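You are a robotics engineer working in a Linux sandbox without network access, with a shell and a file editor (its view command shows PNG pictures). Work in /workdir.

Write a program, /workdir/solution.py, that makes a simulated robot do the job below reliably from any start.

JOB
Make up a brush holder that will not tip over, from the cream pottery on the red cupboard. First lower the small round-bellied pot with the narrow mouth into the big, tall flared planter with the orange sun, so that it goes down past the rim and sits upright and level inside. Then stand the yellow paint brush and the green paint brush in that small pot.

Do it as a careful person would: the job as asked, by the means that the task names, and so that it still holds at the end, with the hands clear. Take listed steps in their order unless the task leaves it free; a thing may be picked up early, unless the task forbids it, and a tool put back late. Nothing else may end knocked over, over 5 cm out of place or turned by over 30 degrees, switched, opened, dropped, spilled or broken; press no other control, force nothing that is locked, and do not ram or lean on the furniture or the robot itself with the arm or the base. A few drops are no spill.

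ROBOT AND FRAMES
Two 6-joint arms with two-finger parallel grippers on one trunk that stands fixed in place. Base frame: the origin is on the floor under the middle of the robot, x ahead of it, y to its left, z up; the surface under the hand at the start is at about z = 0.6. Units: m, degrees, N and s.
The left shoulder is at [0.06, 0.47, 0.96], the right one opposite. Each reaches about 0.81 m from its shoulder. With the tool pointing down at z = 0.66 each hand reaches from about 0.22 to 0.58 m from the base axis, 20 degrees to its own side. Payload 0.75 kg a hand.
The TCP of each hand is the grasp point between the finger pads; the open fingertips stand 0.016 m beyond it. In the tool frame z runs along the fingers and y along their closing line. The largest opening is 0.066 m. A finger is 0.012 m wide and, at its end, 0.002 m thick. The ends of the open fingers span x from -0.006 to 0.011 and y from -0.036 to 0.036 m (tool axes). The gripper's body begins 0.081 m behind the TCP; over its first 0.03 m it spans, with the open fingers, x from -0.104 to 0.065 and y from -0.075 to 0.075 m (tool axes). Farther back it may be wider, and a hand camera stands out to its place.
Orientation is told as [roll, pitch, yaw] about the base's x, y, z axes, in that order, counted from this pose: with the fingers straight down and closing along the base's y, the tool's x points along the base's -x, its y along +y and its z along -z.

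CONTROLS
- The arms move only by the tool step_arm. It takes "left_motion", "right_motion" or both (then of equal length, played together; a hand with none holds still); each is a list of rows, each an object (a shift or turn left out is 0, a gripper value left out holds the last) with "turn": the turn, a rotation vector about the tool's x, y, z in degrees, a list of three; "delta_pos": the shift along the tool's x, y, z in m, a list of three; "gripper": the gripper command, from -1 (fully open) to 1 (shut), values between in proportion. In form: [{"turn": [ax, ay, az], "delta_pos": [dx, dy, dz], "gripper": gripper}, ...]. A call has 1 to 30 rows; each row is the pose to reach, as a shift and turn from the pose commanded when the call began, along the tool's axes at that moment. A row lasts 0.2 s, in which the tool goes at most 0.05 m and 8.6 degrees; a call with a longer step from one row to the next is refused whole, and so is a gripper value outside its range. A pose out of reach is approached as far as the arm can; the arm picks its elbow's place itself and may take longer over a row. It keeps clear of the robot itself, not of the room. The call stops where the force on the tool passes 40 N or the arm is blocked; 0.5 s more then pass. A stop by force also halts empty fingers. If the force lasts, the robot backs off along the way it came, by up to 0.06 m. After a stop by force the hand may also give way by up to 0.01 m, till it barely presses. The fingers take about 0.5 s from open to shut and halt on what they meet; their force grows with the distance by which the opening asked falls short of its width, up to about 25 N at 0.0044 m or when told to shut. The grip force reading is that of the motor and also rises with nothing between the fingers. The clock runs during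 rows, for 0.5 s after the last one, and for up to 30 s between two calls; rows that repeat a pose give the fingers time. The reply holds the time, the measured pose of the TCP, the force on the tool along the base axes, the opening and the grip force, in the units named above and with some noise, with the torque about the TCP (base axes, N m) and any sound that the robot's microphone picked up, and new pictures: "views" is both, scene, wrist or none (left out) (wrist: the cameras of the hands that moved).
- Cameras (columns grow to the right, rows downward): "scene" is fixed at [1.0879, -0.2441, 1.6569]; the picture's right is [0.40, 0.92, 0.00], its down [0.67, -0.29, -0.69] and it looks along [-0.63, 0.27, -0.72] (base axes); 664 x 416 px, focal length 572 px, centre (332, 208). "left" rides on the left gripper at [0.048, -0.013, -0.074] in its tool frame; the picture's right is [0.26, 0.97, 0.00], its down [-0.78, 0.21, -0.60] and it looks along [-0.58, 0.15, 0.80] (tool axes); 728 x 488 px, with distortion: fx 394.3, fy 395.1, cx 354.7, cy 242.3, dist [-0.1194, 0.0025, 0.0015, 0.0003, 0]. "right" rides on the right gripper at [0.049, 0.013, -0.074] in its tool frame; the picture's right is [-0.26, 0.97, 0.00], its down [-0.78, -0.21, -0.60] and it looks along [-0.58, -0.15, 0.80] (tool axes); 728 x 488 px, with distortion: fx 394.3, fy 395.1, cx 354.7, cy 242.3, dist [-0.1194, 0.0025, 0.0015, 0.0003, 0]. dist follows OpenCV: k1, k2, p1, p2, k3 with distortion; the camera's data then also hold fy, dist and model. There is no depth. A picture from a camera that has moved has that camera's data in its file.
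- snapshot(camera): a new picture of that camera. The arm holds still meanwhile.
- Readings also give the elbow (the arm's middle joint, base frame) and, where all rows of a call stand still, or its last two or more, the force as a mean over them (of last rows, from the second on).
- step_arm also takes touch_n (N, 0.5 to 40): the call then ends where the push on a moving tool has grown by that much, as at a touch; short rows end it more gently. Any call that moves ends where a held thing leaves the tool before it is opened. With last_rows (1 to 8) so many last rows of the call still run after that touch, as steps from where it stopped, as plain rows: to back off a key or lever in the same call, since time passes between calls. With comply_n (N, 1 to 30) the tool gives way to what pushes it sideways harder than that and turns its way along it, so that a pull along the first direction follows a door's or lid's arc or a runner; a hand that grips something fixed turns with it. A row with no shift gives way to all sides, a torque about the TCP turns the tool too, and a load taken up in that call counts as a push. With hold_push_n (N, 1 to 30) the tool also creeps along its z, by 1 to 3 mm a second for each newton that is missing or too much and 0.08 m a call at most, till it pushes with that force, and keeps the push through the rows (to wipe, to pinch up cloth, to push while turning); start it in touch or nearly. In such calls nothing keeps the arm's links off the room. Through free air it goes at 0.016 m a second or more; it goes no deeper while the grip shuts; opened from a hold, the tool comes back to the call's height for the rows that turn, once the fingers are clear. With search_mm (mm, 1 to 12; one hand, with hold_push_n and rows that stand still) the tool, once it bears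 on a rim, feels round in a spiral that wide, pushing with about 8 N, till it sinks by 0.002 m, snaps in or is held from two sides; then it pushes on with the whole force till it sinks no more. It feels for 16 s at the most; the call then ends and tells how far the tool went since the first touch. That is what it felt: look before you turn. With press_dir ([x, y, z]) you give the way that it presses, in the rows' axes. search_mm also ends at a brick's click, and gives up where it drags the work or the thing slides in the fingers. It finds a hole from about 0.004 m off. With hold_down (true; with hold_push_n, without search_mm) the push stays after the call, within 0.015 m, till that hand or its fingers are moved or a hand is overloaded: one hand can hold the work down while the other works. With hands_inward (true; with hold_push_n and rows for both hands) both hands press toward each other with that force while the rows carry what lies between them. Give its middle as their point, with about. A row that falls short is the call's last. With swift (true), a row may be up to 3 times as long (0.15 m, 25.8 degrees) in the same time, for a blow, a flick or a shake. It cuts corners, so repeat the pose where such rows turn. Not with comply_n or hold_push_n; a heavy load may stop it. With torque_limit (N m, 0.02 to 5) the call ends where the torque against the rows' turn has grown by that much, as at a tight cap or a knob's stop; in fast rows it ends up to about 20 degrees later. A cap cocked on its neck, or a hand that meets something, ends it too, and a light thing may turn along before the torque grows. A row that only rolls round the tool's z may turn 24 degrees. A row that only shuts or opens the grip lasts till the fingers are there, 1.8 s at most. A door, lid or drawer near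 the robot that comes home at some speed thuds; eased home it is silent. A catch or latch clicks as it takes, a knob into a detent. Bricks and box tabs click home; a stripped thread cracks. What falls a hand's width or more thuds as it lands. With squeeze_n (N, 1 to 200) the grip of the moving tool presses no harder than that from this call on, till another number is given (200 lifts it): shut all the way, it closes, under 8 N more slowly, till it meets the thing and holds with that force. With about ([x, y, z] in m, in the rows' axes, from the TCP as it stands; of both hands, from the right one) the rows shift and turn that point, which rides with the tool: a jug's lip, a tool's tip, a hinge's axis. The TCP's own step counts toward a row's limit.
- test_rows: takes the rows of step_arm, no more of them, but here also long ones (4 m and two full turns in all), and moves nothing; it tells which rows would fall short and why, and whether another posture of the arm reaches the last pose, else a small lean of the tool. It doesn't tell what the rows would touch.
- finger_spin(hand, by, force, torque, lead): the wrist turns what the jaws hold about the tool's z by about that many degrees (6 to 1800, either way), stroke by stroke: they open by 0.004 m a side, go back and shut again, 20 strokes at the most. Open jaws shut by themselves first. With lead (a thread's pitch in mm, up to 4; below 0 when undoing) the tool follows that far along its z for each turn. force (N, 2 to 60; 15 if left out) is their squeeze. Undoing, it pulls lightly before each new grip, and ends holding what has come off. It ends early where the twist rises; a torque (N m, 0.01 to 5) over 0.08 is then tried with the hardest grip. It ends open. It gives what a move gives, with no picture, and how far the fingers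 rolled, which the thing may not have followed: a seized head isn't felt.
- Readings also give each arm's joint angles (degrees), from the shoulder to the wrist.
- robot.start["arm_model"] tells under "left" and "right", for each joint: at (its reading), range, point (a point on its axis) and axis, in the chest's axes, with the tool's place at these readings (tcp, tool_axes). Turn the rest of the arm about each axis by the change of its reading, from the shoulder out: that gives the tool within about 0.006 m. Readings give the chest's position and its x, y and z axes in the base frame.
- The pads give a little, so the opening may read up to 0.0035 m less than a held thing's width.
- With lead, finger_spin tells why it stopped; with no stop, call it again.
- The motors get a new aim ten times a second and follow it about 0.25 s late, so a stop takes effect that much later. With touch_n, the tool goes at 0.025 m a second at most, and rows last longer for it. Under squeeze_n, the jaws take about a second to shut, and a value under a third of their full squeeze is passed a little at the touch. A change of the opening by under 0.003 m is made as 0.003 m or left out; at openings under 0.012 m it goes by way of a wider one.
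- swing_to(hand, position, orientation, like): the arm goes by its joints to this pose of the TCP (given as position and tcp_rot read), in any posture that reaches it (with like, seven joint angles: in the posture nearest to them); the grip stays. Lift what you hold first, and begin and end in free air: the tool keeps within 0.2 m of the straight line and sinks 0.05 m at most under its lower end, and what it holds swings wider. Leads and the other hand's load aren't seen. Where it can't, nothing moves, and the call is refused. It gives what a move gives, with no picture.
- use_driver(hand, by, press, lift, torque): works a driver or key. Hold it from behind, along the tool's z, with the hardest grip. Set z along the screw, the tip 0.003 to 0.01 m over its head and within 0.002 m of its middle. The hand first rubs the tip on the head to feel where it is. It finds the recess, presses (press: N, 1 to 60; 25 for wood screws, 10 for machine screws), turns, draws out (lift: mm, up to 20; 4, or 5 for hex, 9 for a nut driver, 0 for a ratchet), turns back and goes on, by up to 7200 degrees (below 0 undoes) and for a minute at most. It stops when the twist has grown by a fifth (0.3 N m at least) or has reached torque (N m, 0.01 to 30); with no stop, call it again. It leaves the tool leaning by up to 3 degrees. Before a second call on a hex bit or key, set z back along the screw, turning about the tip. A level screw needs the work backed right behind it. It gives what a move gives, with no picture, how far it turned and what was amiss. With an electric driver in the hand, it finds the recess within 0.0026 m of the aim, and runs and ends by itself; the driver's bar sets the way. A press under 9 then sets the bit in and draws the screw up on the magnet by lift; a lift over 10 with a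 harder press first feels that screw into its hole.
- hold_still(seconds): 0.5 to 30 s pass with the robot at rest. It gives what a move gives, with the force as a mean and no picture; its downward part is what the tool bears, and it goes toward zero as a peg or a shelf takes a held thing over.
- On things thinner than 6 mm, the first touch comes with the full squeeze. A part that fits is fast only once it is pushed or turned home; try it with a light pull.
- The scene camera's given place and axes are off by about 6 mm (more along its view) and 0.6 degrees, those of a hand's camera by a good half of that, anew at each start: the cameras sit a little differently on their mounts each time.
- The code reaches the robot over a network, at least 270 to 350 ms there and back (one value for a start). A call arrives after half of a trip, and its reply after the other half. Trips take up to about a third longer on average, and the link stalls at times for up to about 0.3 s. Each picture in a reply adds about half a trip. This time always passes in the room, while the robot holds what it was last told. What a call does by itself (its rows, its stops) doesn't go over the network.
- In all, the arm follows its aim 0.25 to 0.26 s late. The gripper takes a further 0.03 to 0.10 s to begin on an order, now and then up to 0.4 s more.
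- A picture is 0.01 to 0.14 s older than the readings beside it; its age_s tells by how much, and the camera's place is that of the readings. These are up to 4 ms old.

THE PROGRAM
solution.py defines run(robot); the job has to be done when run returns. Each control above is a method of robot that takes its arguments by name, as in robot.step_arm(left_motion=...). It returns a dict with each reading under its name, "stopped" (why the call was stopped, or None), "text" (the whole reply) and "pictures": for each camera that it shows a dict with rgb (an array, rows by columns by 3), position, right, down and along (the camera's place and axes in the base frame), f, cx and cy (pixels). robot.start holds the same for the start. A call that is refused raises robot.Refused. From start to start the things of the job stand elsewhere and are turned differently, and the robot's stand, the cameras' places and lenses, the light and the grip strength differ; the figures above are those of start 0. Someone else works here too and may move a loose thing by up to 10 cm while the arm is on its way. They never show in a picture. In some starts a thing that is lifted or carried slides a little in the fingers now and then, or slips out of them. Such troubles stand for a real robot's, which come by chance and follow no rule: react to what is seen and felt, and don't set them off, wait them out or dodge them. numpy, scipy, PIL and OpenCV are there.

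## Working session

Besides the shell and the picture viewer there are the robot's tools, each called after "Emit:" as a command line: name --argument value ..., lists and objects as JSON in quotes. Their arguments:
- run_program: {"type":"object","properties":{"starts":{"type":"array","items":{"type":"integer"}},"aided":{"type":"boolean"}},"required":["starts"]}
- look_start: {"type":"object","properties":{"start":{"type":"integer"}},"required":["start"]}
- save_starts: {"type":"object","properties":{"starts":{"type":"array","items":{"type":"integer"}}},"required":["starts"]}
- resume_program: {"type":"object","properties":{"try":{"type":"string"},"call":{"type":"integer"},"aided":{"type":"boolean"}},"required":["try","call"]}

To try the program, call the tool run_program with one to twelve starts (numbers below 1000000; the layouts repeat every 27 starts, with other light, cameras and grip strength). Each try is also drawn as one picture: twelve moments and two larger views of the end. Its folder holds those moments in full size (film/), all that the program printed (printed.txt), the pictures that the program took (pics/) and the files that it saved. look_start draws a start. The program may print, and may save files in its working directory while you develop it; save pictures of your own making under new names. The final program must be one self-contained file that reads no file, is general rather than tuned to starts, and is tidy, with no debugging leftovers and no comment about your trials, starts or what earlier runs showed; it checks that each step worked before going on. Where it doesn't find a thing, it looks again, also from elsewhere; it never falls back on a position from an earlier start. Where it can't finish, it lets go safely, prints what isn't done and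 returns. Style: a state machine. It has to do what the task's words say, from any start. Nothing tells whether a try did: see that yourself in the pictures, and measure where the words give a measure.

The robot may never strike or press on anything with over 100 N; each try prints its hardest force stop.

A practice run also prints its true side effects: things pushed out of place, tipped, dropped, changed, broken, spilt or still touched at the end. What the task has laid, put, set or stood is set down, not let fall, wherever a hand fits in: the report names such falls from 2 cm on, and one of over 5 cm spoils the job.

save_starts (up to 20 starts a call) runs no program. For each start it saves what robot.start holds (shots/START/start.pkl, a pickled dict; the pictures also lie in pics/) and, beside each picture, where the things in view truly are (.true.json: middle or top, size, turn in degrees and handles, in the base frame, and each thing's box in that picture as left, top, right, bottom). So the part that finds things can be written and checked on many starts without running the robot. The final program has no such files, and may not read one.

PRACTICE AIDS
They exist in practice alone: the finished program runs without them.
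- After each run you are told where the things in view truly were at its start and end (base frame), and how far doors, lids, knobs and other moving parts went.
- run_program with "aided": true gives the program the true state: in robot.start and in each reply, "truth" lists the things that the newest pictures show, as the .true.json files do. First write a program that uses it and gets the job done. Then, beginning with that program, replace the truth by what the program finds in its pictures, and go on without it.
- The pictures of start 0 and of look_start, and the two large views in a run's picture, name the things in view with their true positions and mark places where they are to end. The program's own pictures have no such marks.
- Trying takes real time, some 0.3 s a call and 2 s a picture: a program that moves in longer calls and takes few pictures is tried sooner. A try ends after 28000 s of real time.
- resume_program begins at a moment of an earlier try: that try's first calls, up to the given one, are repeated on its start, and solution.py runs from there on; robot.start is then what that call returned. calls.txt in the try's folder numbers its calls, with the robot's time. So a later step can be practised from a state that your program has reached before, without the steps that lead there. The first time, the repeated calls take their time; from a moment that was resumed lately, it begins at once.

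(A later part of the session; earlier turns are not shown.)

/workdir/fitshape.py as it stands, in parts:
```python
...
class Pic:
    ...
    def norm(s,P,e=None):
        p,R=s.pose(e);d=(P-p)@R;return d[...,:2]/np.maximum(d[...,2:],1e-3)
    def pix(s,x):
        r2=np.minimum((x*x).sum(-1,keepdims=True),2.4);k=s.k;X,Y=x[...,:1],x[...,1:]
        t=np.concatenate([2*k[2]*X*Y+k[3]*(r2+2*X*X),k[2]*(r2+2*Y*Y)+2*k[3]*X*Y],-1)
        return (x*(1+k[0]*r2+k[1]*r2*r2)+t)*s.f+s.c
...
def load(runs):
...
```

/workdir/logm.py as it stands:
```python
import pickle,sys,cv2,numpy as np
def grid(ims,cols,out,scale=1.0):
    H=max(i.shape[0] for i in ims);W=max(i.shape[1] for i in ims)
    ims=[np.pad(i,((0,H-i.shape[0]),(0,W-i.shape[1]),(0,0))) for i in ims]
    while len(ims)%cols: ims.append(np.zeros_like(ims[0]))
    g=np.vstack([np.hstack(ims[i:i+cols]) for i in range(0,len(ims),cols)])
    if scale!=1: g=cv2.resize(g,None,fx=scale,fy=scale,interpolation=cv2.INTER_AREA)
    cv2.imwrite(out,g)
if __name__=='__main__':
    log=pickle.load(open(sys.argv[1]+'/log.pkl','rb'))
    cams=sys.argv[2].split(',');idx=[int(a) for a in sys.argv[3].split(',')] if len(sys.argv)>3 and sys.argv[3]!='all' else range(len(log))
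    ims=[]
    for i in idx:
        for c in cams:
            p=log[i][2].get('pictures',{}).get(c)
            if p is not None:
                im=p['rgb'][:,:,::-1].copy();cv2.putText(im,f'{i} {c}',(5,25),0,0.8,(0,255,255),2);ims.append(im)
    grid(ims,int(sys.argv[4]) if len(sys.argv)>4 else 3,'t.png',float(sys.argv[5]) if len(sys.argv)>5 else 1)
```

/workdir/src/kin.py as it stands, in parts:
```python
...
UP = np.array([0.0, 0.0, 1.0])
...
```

View /workdir/t.png

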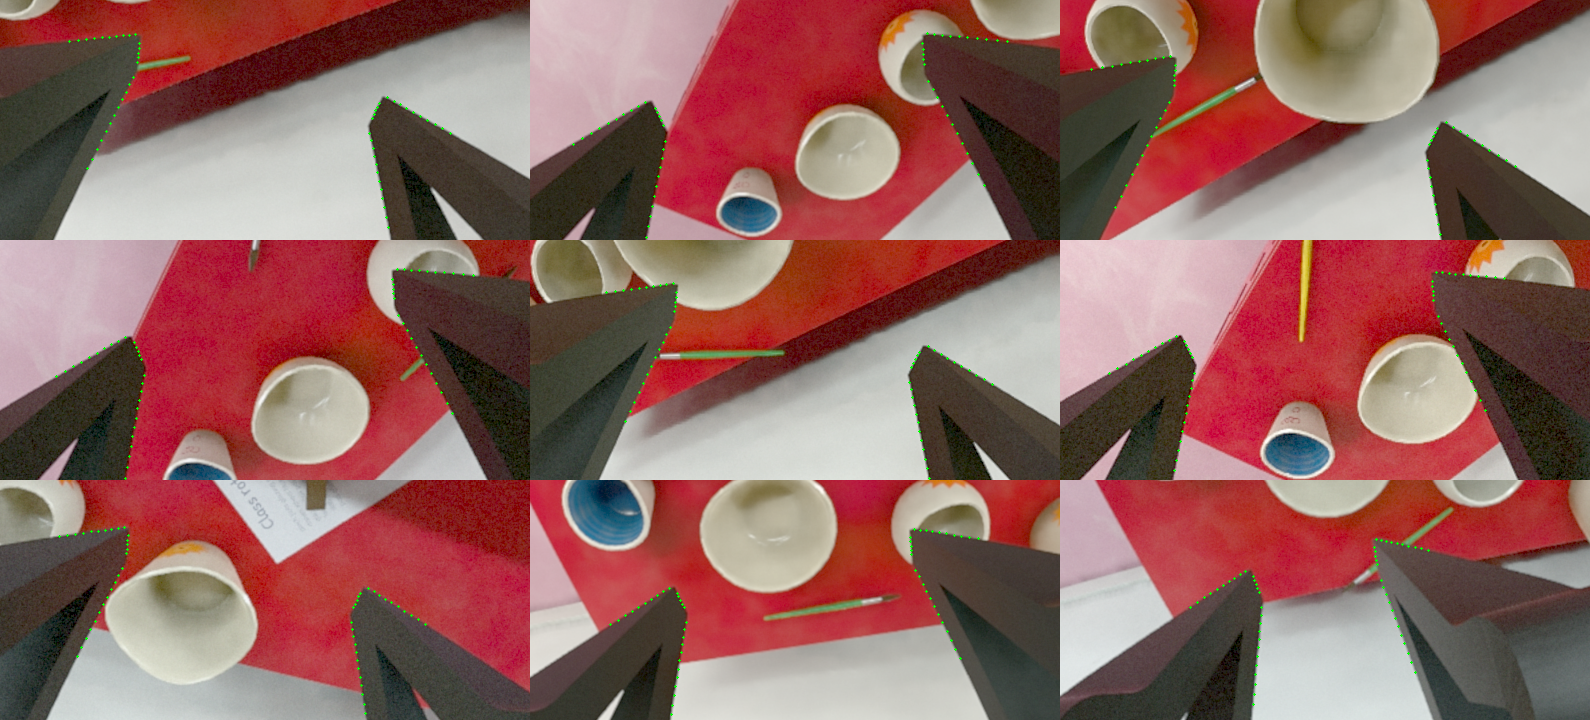

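```bash
cd /workdir
cat > /tmp/t6.py <<'E'
import sys;sys.path.insert(0,'/workdir');sys.path.insert(0,'/workdir/src')
from fitshape import *
from logm import grid
SH,res=pickle.load(open('shape.pkl','rb'));pics={(p.tag,p.kind):p for p in load(['003_start0','004_start7','004_start3'])}
B={'003_start0':[(0.277,-0.013,-36),(0.54,0.215,-57)],'004_start7':[(0.261,-0.123,-94),(0.513,-0.164,-109)],'004_start3':[(0.237,-0.264,-96),(0.518,-0.356,90)]}
out=[]
for t,k,e,c,q,o in res:
    if k=='scene' or q[0]<120:continue
    p=pics[t,k];p.e=e
    for x,y,a in B[t[0]]:
        a=np.radians(a);d=np.array([np.cos(a),np.sin(a),0]);n=np.cross(UP,d)
        S,W=np.meshgrid(np.arange(-.11,.11,.00025),np.arange(-.012,.012,.00025));P=np.array([x,y,.604])+S[...,None]*d+W[...,None]*n
        xn=p.norm(P);u=p.pix(xn)
        if (xn**2).sum(-1).max()>1.5:continue
        im=cv2.remap(p.rgb[:,:,::-1],u[...,0].astype('f4'),u[...,1].astype('f4'),cv2.INTER_CUBIC)
        vis=(im.max(2)>45).mean();im=(255*(im/255.)**.7).astype('u1')
        for s in range(0,881,40):cv2.line(im,(s,0),(s,8 if s%200!=40 else 20),(255,255,255))
        out.append((vis/np.linalg.norm(p.p0-[x,y,.6])**.3,im))
out.sort(key=lambda a:-a[0]);grid([o[1] for o in out[:12]],2,'t.png')
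d=pickle.load(open('shots/7/start.pkl','rb'));a=cv2.imread('t.png');b=(255*(d['pictures']['left']['rgb'][60:300,:,::-1]/255.)**.5).astype('u1')
grid([a,b],1,'t.png');cv2.imwrite('t.png',cv2.imread('t.png')[:a.shape[0]+240])
E
python3 /tmp/t6.py
```

```text
(no output)
```

View /workdir/t.png

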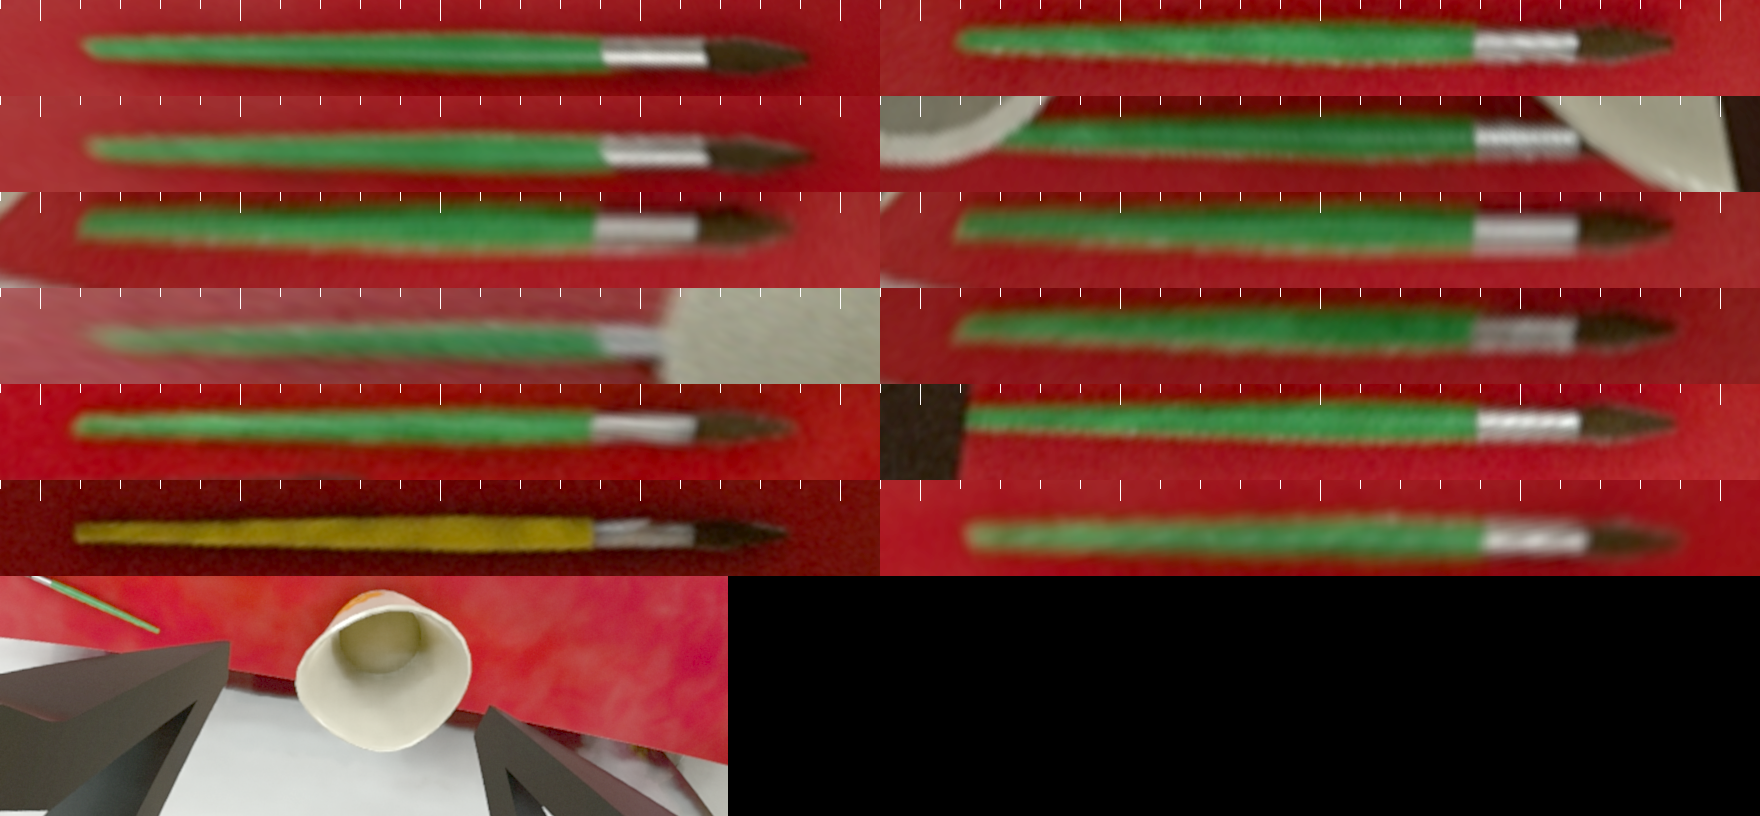

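```bash
cd /workdir; ls; cat src/kin.py
```

```text
fitfinger.py
fitshape.py
logm.py
m0.png
m1.png
m2.png
ml.png
mont.py
mr.png
pics
runs
shape.pkl
shots
solution.py
src
start0
summ.py
t.png
topview.py
import numpy as np
from scipy.spatial.transform import Rotation

UP = np.array([0.0, 0.0, 1.0])
DOWN_POSE = np.diag([-1.0, 1.0, -1.0])


def unit(v):
    v = np.asarray(v, float)
    return v / (np.linalg.norm(v, axis=-1, keepdims=True) + 1e-12)


def rot(vec):
    return Rotation.from_rotvec(vec).as_matrix()


def rotvec(R):
    return Rotation.from_matrix(R).as_rotvec()


def axis_rot(axis, angle):
    """Rotation matrices about a coordinate axis for an array of angles."""
    angle = np.asarray(angle, float)
    c, s = np.cos(angle), np.sin(angle)
    i, j = (axis + 1) % 3, (axis + 2) % 3
    R = np.zeros(angle.shape + (3, 3))
    R[..., axis, axis] = 1
    R[..., i, i], R[..., j, j], R[..., i, j], R[..., j, i] = c, c, -s, s
    return R


def read_rot(rpy):
    return Rotation.from_euler("xyz", rpy, degrees=True).as_matrix() @ DOWN_POSE


SHOULDER = {"left": np.array([0.06, 0.47, 0.96]), "right": np.array([0.06, -0.47, 0.96])}
UPPER, UPPER_BEND, FORE, HAND = 0.30585, np.radians(11.227), 0.30, 0.1998
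FLANGE = np.array([[0.0, 0, 1], [0, 1, 0], [-1, 0, 0]])
Q_LO = np.radians([-175, -104, -88, -175, -105, -175])
Q_HI = np.radians([175, 70, 88, 175, 126, 175])


def read_joints(hand, angles):
    s = -1 if hand == "left" else 1
    a = angles
    return np.radians([s * a[0], a[1], a[3] - 90, s * a[4], a[5], s * a[6]])


def forward(hand, q):
    """Elbow, wrist, TCP and tool axes for joint vectors (any leading shape)."""
    q = np.asarray(q, float)
    Rz = axis_rot(2, q[..., 0])
    elbow = SHOULDER[hand] + UPPER * (Rz @ axis_rot(1, q[..., 1] + UPPER_BEND))[..., 2]
    Rf = Rz @ axis_rot(1, q[..., 1] + q[..., 2])
    wrist = elbow + FORE * Rf[..., 0]
    R = Rf @ axis_rot(0, q[..., 3]) @ axis_rot(1, q[..., 4]) @ axis_rot(0, q[..., 5]) @ FLANGE
    return elbow, wrist, wrist + HAND * R[..., 2], R


def inverse(hand, p, R, flip=False):
    """Elbow-up joint vectors for tool poses; NaN where the pose is out of reach."""
    w = p - HAND * R[..., 2] - SHOULDER[hand]
    q0 = np.arctan2(w[..., 1], w[..., 0])
    r = np.hypot(w[..., 0], w[..., 1])
    d = np.hypot(r, w[..., 2])
    with np.errstate(invalid="ignore"):
        a = np.arccos((UPPER ** 2 + d ** 2 - FORE ** 2) / (2 * UPPER * d))
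        b = np.arccos((FORE ** 2 + d ** 2 - UPPER ** 2) / (2 * FORE * d))
    rise = np.arctan2(w[..., 2], r)
    q1 = np.pi / 2 - rise - a - UPPER_BEND
    q2 = b - rise - q1
    Rf = axis_rot(2, q0) @ axis_rot(1, q1 + q2)
    M = np.swapaxes(Rf, -1, -2) @ R @ FLANGE.T
    s = np.where(flip, -1.0, 1.0)
    q4 = s * np.arccos(np.clip(M[..., 0, 0], -1, 1))
    q3 = np.arctan2(s * M[..., 1, 0], -s * M[..., 2, 0])
    q5 = np.arctan2(s * M[..., 0, 1], s * M[..., 0, 2])
    return np.stack([q0, q1, q2, q3, q4, q5], -1)
```

```bash
cd /workdir; cat src/coll0.py; cat src/explore2.py; cat fitshape.py
```

```text
TOP = 0.6
def hand_spheres(hand, width):
    side = -1 if hand == "left" else 1
    rows = []
    for s in (-1, 1):
        h = width / 2
        rows += [(0.002, s * (h + 0.002), 0.012, 0.005), (0.002, s * (h + 0.004), -0.003, 0.008)]
        for t in (-1, 1):
            rows += [(t * 0.009, s * (h + 0.007), -0.022, 0.008), (t * 0.018, s * (h + 0.010), -0.045, 0.012),
                     (t * 0.012, s * (h + 0.016), -0.068, 0.016), (t * 0.010, s * 0.061, -0.09, 0.016),
                     (t * 0.016, s * 0.03, -0.092, 0.016)]
    rows += [(-0.083, 0, -0.108, 0.031), (-0.045, 0, -0.115, 0.02), (0.053, side * 0.013, -0.081, 0.013),
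             (0, 0, -0.125, 0.035), (0, 0, -0.16, 0.04), (0, 0, -0.2, 0.042)]
    return np.array(rows)

def arm_spheres(hand, q, width=0.066):
    elbow, wrist, p, R = forward(hand, q)
    H = hand_spheres(hand, width)
    pts = p[..., None, :] + np.einsum("...ij,kj->...ki", R, H[:, :3])
    f = np.linspace(0, 0.83, 6)[:, None]
    fore = elbow[..., None, :] * (1 - f) + wrist[..., None, :] * f
    g = np.array([0.5, 0.75])[:, None]
    upper = SHOULDER[hand] * (1 - g) + elbow[..., None, :] * g
    return np.concatenate([pts, fore, upper], -2), np.r_[H[:, 3], [0.05, 0.045, 0.04, 0.035, 0.035, 0.04], [0.05, 0.05]]

def clearance(P, r, wall, vessels, other=None):
    d = np.minimum(P[..., 2] - TOP, wall[2] - P[..., :2] @ wall[:2])
    bx, bz = P[..., 0] - 0.175, np.abs(P[..., 2] - 0.805) - 0.03
    d = np.minimum(d, np.hypot(np.maximum(bx, 0), np.maximum(bz, 0)) + np.minimum(np.maximum(bx, bz), 0))
    for x, y, rad, h in vessels:
        a, b = np.hypot(P[..., 0] - x, P[..., 1] - y) - rad, P[..., 2] - TOP - h
        d = np.minimum(d, np.hypot(np.maximum(a, 0), np.maximum(b, 0)) + np.minimum(np.maximum(a, b), 0))
    if other is not None:
        for c, rc in zip(*other):
            d = np.minimum(d, np.linalg.norm(P - c, axis=-1) - rc)
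    return (d - r).min(-1)

import pickle
def run(robot):
    log = [("start", {}, robot.start)]
    st = robot.start
    T = {t["name"]: t for t in st["truth"] if "centre" in t}
    ang = np.radians(T["key bunch"]["yaw"] + 70)
    n = np.array([np.cos(ang), np.sin(ang)])
    wall = np.r_[n, n @ T["sun bowl"]["centre"][:2] + 0.199]
    ves = [(*T[k]["centre"][:2], T[k]["size"][0] / 2, T[k]["size"][2]) for k in ("sun pinch pot", "sun planter", "sun bowl", "doodled cup") if k in T]
    rng = np.random.default_rng(int(1e4 * abs(st["left_position"][0])))
    qc = {h: inverse(h, np.array(st[h + "_position"]), DOWN_POSE) for h in ("left", "right")}
    def free(h, a, b, m=0.03):
        o = "left" if h == "right" else "right"
        Q = a + np.linspace(0, 1, 25)[:, None] * (b - a)
        c = clearance(*arm_spheres(h, Q), wall, ves, arm_spheres(o, qc[o]))
        return c[3:].min() > m and c.min() > 0.0
    def go(h, q, **kw):
        _, _, p0, R0 = forward(h, qc[h])
        _, _, p1, R1 = forward(h, q)
        k = int(max(np.linalg.norm(p1 - p0) / 0.03, np.abs(q - qc[h]).max() / 0.09, 1)) + 1
        Q = qc[h] + np.linspace(0, 1, k + 1)[1:, None] * (q - qc[h])
        Q = np.vstack([Q, Q[-1:], Q[-1:]])
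        for i in range(0, len(Q), 30):
            _, _, p0, R0 = forward(h, qc[h])
            _, _, P, R = forward(h, Q[i:i + 30])
            rows = [{"delta_pos": list(R0.T @ (a - p0)), "turn": list(np.degrees(rotvec(R0.T @ b)))} for a, b in zip(P, R)]
            out = robot.step_arm(**{h + "_motion": rows}, **(kw if i + 30 >= len(Q) else {}))
            qc[h] = Q[i:i + 30][-1]
        out.pop("truth", None)
        log.append((h, qc[h].copy(), out))
        print(h, out["clock"], np.round(np.degrees(q), 1), np.round(np.degrees(read_joints(h, out[h + "_joint angles"]) - q), 1), out["stopped"])
        if out["stopped"]: raise RuntimeError(out["stopped"])
    def park(h):
        s = 1 if h == "left" else -1
        for az in (10, 25, 40, 55, 65):
            q = np.radians([-s * az, -30, 40, 0, 80, -s * az])
            if free(h, qc[h], q, 0.01):
                return go(h, q)
        print("no park")
    try:
        park("right")
        for h in ("left", "right"):
            cam = np.array([-0.576, 0.153 if h == "left" else -0.153, 0.803])
            cpos = np.array([0.048, -0.013 if h == "left" else 0.013, -0.074])
            done = 0
            for _ in range(6000):
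                v = ves[rng.choice([0, 0, 1, 1, 2])]
                aim = np.array([v[0], v[1], 0.66]) + rng.normal(0, 0.02, 3)
                R = read_rot([0, 0, rng.uniform(-150, 150)]) @ rot(np.radians([rng.uniform(-25, 25), rng.uniform(-25, 40), 0]))
                p = aim - R @ (cam * rng.uniform(0.19, 0.36) + cpos)
                q = inverse(h, p, R)
                if not (np.all(q > Q_LO + 0.2) and np.all(q < Q_HI - 0.2) and q[4] > 0.3 and q[2] > -0.9 and abs(q[3]) < 1.5): continue
                if not free(h, qc[h], q, 0.035): continue
                go(h, q, views="wrist")
                if done % 2 == 0:
                    for amp in (0.5, 1.5, 3):
                        q2 = qc[h] + np.radians(amp) * rng.uniform(-1, 1, 6)
                        if free(h, qc[h], q2, 0.025): go(h, q2)
                done += 1
                if done >= 14: break
            up = qc[h].copy(); up[1] -= 0.3
            if free(h, qc[h], up, 0.01): go(h, up)
            park(h)
            log.append(("scene", None, robot.snapshot(camera="scene")))
    finally:
        pickle.dump(log, open("log.pkl", "wb"))
import sys;sys.path.insert(0,'/workdir/src')
from kin import *
import pickle,cv2,json,glob
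from scipy.ndimage import map_coordinates
np.set_printoptions(suppress=True,linewidth=200,precision=2)
NAMES={'pot':'sun pinch pot','planter':'sun planter','bowl':'sun bowl','cup':'doodled cup'}
T=np.array([0,.05,.12,.22,.35,.5,.65,.8,.92,.98,1.0]);NA=48;TH=np.arange(NA)*2*np.pi/NA
FB=np.stack([f(k*TH) for k in(1,2,3,4) for f in(np.cos,np.sin)],1)
INIT={'pot':(.079,[0,.005,.015,.03,.045,.06,.072,.08],[.026,.033,.041,.046,.046,.043,.039,.035]),
'planter':(.108,[0,.01,.03,.06,.09,.108],[.043,.049,.055,.061,.067,.070]),
'bowl':(.068,[0,.005,.02,.04,.068],[.028,.037,.051,.060,.064]),'cup':(.066,[0,.01,.066],[.028,.033,.043])}
K=len(T);NP=K+1+24
def init(n):
    h,z,r=INIT[n];return np.r_[np.interp(T*h,z,r),h,np.zeros(24)]
def mesh(w):
    r=w[:K,None]*(1+(FB@w[K+1:K+9])[None]*(1-T[:,None])+(FB@w[K+9:K+17])[None]*T[:,None])
    z=w[K]*T[:,None]+T[:,None]**2*(FB@w[K+17:K+25])[None]
    return np.stack([r*np.cos(TH),r*np.sin(TH),z],-1).reshape(-1,3)
class Pic:
    def __init__(s,c,objs,kind,tag,extra=None):
        s.rgb=c['rgb'];s.p0=np.array(c['position']);s.R0=np.stack([c['right'],c['down'],c['along']],1)
        u,_,v=np.linalg.svd(s.R0);s.R0=u@v
        s.f=np.array([c['f'],c.get('fy',c['f'])]);s.c=np.array([c['cx'],c['cy']])+OFF;s.k=c.get('dist',np.zeros(5))
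        s.e=np.zeros(6);s.objs=objs;s.kind=kind;s.tag=tag;s.extra=extra
    def pose(s,e=None):
        e=s.e if e is None else e
        return s.p0+s.R0@e[:3],s.R0@rot(e[3:])
    def norm(s,P,e=None):
        p,R=s.pose(e);d=(P-p)@R;return d[...,:2]/np.maximum(d[...,2:],1e-3)
    def pix(s,x):
        r2=np.minimum((x*x).sum(-1,keepdims=True),2.4);k=s.k;X,Y=x[...,:1],x[...,1:]
        t=np.concatenate([2*k[2]*X*Y+k[3]*(r2+2*X*X),k[2]*(r2+2*Y*Y)+2*k[3]*X*Y],-1)
        return (x*(1+k[0]*r2+k[1]*r2*r2)+t)*s.f+s.c
    def maps(s):
        a=cv2.GaussianBlur(s.rgb.astype('f4'),(0,0),0.7);R,G,B=a[...,0],a[...,1],a[...,2]
        red=(R>28)&(R>1.8*G)&(R>1.6*B)&(G-B<0.12*R)
        cream=(G>35)&(G>0.28*R)&(G-B>0.03*G)&(G<1.15*R)
        return G,red.astype('f4'),cream.astype('f4')
OFF=-0.5
def world(M,o): return M@axis_rot(2,o[2]).T+[o[0],o[1],0.6]
def contour(pic,W,step=5):
    x=pic.norm(W);idx=cv2.convexHull(x.astype('f4'),returnPoints=False)[:,0]
    a,b=idx,np.roll(idx,-1);L=np.linalg.norm(x[b]-x[a],axis=1)*pic.f[0];cs=np.r_[0,np.cumsum(L)]
    n=int(np.clip(cs[-1]/step,24,140));t=(np.arange(n)+.5)/n*cs[-1];i=np.searchsorted(cs,t)-1;f=((t-cs[i])/L[i])[:,None]
    X=W[a[i]]*(1-f)+W[b[i]]*f;u=pic.pix(pic.norm(X));d=np.roll(u,-1,0)-np.roll(u,1,0);nn=unit(np.c_[d[:,1],-d[:,0]])
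    if ((u-u.mean(0))*nn).sum()<0:nn=-nn
    ok=(pic.norm(X)**2).sum(1)<1.7
    return a[i][ok],b[i][ok],f[ok],u[ok],nn[ok],x[idx]
def samp(m,u): return map_coordinates(m,[u[...,1],u[...,0]],order=1,cval=0)
def measure(pic,SH,L):
    G,red,cream=pic.maps();out=[];C={n:contour(pic,world(mesh(SH[n]),o)) for n,o in pic.objs.items()}
    for n,(a,b,f,u,nn,h) in C.items():
        if len(a)==0: continue
        s=np.arange(-L-5,L+5.1,.5);U=u[:,None]+s[None,:,None]*nn[:,None]
        g=samp(G,U);r=samp(red,U);c=samp(cream,U);m=len(s)
        gr=(g[:,8:m-12]-g[:,12:m-8]);sc=gr*r[:,17:m-3]*c[:,5:m-15]*r[:,20:m]
        j=sc.argmax(1);I=np.arange(len(j));ok=(sc[I,j]>14)&(j>0)&(j<sc.shape[1]-1);j=np.clip(j,1,sc.shape[1]-2)
        l,cc,rr=gr[I,j-1],gr[I,j],gr[I,j+1];d=s[j+10]+.5*np.clip(.5*(l-rr)/np.minimum(l-2*cc+rr,-1e-3),-1,1)
        x=pic.norm(world(mesh(SH[n]),pic.objs[n]));x=x[a]*(1-f)+x[b]*f
        for n2,c2 in C.items():
            if n2!=n: ok&=np.array([cv2.pointPolygonTest(c2[5].astype('f4'),(float(p[0]),float(p[1])),True)*pic.f[0]<-L*.7 for p in x])
        if ok.any(): out.append((n,a[ok],b[ok],f[ok],(u+d[:,None]*nn)[ok],nn[ok]))
    return out
def resid(pic,ms,MS,e=None):
    o=[]
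    for n,a,b,f,u,nn in ms:
        M=MS[n];X=world(M[a]*(1-f)+M[b]*f,pic.objs[n]);o.append(((pic.pix(pic.norm(X,e))-u)*nn).sum(1))
    return np.concatenate(o) if o else np.zeros(0)
def coarse(pic,SH):
    G,red,cream=pic.maps();red=cv2.GaussianBlur(red,(0,0),3);cream=cv2.GaussianBlur(cream,(0,0),3);I=[];O=[]
    for n,o in pic.objs.items():
        W=world(mesh(SH[n]),o);a,b,f,u,nn,h=contour(pic,W,12);x=pic.norm(W[a]*(1-f)+W[b]*f);I.append(x-nn*7/pic.f);O.append(x+nn*7/pic.f)
    g=np.radians(np.arange(-7,7.1,1));Rs=rot(np.stack(np.meshgrid(g,g,g),-1).reshape(-1,3))
    def S(m,x):
        d=np.c_[x,np.ones(len(x))]@Rs;return samp(m,pic.pix(d[...,:2]/d[...,2:]))
    I=np.vstack(I);O=np.vstack(O);sc=(S(cream,I)*S(red,O)).sum(1)
    pic.e[3:]=rotvec(Rs[sc.argmax()]);return sc.max()
def prior(pic): return np.r_[[.006]*3,[.012]*3] if pic.kind=='scene' else np.r_[[.015]*3,[.08]*3]
def jac_e(pic,ms,MS,r): return np.stack([(resid(pic,ms,MS,pic.e+1e-5*d)-r)/1e-5 for d in np.eye(6)],1)
def track(pic,SH,Ls):
    MS={n:mesh(w) for n,w in SH.items()}
    for L in Ls:
        ms=measure(pic,SH,L)
        if not ms:return 0,9
        for _ in range(3):
            r=resid(pic,ms,MS);J=jac_e(pic,ms,MS,r);w=1/(1+(r/(L/4))**2)/1.5**2;P=1/prior(pic)**2
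            H=J.T@(J*w[:,None])+np.diag(P);pic.e-=np.linalg.solve(H,J.T@(w*r)+P*pic.e)
    pic.cov=np.linalg.inv(H)
    return len(r),np.median(abs(r))
def truth(things):
    t={x['name']:x for x in things if 'centre' in x}
    return {n:np.r_[t[k]['centre'][:2],np.radians(t[k]['yaw'])] for n,k in NAMES.items() if k in t}
def alltruth(s):
    th=[]
    for c in('scene','left','right'): th+=json.load(open(f'shots/{s}/pics/000_{c}.true.json'))['things']
    return truth(th)
def load(runs):
    pics=[]
    for run in runs:
        s=int(run.split('start')[1]);log=pickle.load(open(f'runs/{run}/log.pkl','rb'));objs=alltruth(s%27)
        for i,(n,_,o) in enumerate(log):
            for h in('left','right'):
                if h in o.get('pictures',{}) and h+'_position' in o:
                    pics.append(Pic(o['pictures'][h],dict(objs),h,(run,i),{k:v for k,v in o.items() if k!='pictures'}))
    return pics
def draw(pic,SH):
    im=pic.rgb[:,:,::-1].copy()
    for n,o in pic.objs.items():
        W=world(mesh(SH[n]),o);u=contour(pic,W)[3]
        for p in u:cv2.circle(im,(int(round(p[0])),int(round(p[1]))),1,(0,255,0),-1)
        x=pic.norm(W[-NA:])
        for p in pic.pix(x[(x*x).sum(1)<1.7]):cv2.circle(im,(int(round(p[0])),int(round(p[1]))),1,(255,0,255),-1)
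    return im
def fit(pics,SH,L):
    names=list(SH);N=NP*len(names);H=np.zeros((N,N));g=np.zeros(N);MS={n:mesh(w) for n,w in SH.items()};keep=[];allr=[]
    DM={n:np.stack([(mesh(SH[n]+1e-5*d)-MS[n])/1e-5 for d in np.eye(NP)],-1) for n in names}
    for pic in pics:
        ms=measure(pic,SH,L)
        if not ms:continue
        r=resid(pic,ms,MS);Je=jac_e(pic,ms,MS,r);Js=np.zeros((len(r),N));i=0
        for n,a,b,f,u,nn in ms:
            X=world(MS[n][a]*(1-f)+MS[n][b]*f,pic.objs[n]);u0=pic.pix(pic.norm(X))
            G=np.stack([((pic.pix(pic.norm(X+1e-5*d))-u0)*nn).sum(1)/1e-5 for d in np.eye(3)],1)@axis_rot(2,pic.objs[n][2])
            D=DM[n][a]*(1-f[...,None])+DM[n][b]*f[...,None];k=names.index(n)*NP
            Js[i:i+len(a),k:k+NP]=np.einsum('ni,nip->np',G,D);i+=len(a)
        w=1/(1+(r/(L/4))**2)/1.5**2;P=1/prior(pic)**2;A=Je.T@(Je*w[:,None])+np.diag(P);B=Je.T@(Js*w[:,None]);ge=Je.T@(w*r)+P*pic.e
        Ai=np.linalg.inv(A);H+=Js.T@(Js*w[:,None])-B.T@Ai@B;g+=Js.T@(w*r)-B.T@Ai@ge;keep.append((pic,Ai,B,ge));allr.append(r)
    SZ={'pot':(.096,.091,.082),'planter':(.144,.137,.113),'bowl':(.132,.126,.071),'cup':(.088,.084,.069)}
    for j,n in enumerate(names):
        sl=slice(j*NP,(j+1)*NP);P=1/np.r_[[.005]*K,.005,[.02]*16,[.004]*8]**2
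        H[sl,sl]+=np.diag(P);g[sl]+=P*(SH[n]-init(n))
        for i in range(1,K-3):
            d=np.zeros(NP);d[i-1]=1/(T[i]-T[i-1]);d[i+1]=1/(T[i+1]-T[i]);d[i]=-d[i-1]-d[i+1];d/=0.004 if i>2 else 0.02;H[sl,sl]+=np.outer(d,d);g[sl]+=d*(d@SH[n])
        M=MS[n]
        for ax in range(3):
            a,b=M[:,ax].argmax(),M[:,ax].argmin();d=(DM[n][a,ax]-DM[n][b,ax])/2e-4;H[sl,sl]+=np.outer(d,d);g[sl]+=d*(M[a,ax]-M[b,ax]-SZ[n][ax])/2e-4
    d=-np.linalg.solve(H,g)
    for j,n in enumerate(names):SH[n]=SH[n]+d[j*NP:(j+1)*NP]
    for pic,Ai,B,ge in keep:pic.e-=Ai@(ge+B@d)
    r=np.concatenate(allr);return len(r),np.median(abs(r)),np.mean(r)
if __name__=='__main__':
    SH={n:init(n) for n in NAMES};pics=load(['003_start0','004_start7','004_start3'])
    for p in pics:
        sc=coarse(p,SH)
        if p.tag[0]=='004_start7':
            e=p.e.copy();old=p.objs['pot'];p.objs['pot']=np.r_[0.438,-0.046,np.radians(-100)];p.e[:]=0
            if coarse(p,SH)<sc:p.objs['pot']=old;p.e=e
    for s in range(40):
        d=pickle.load(open(f'shots/{s}/start.pkl','rb'));pics.append(Pic(d['pictures']['scene'],alltruth(s),'scene',(s,0)))
    res=[track(p,SH,(14,10,8,6)) for p in pics];pics=[p for p,r in zip(pics,res) if r[0]>50 and r[1]<2.5];print(len(res),len(pics))
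    for L in(8,8,6,6,4,4,4,3,3,3):print(fit(pics,SH,L))
    for n in SH:print(n,SH[n][:K+1]*1000,'\n ',SH[n][K+1:K+9]*100,SH[n][K+9:K+17]*100,SH[n][K+17:]*1000)
    for p in pics:p.q=track(p,SH,(4,3))
    pickle.dump((SH,[(p.tag,p.kind,p.e,p.cov,p.q,p.objs) for p in pics]),open('shape.pkl','wb'))
    from logm import grid
    grid([draw(p,SH) for p in pics[3:80:13]],3,'t.png',0.9)
```

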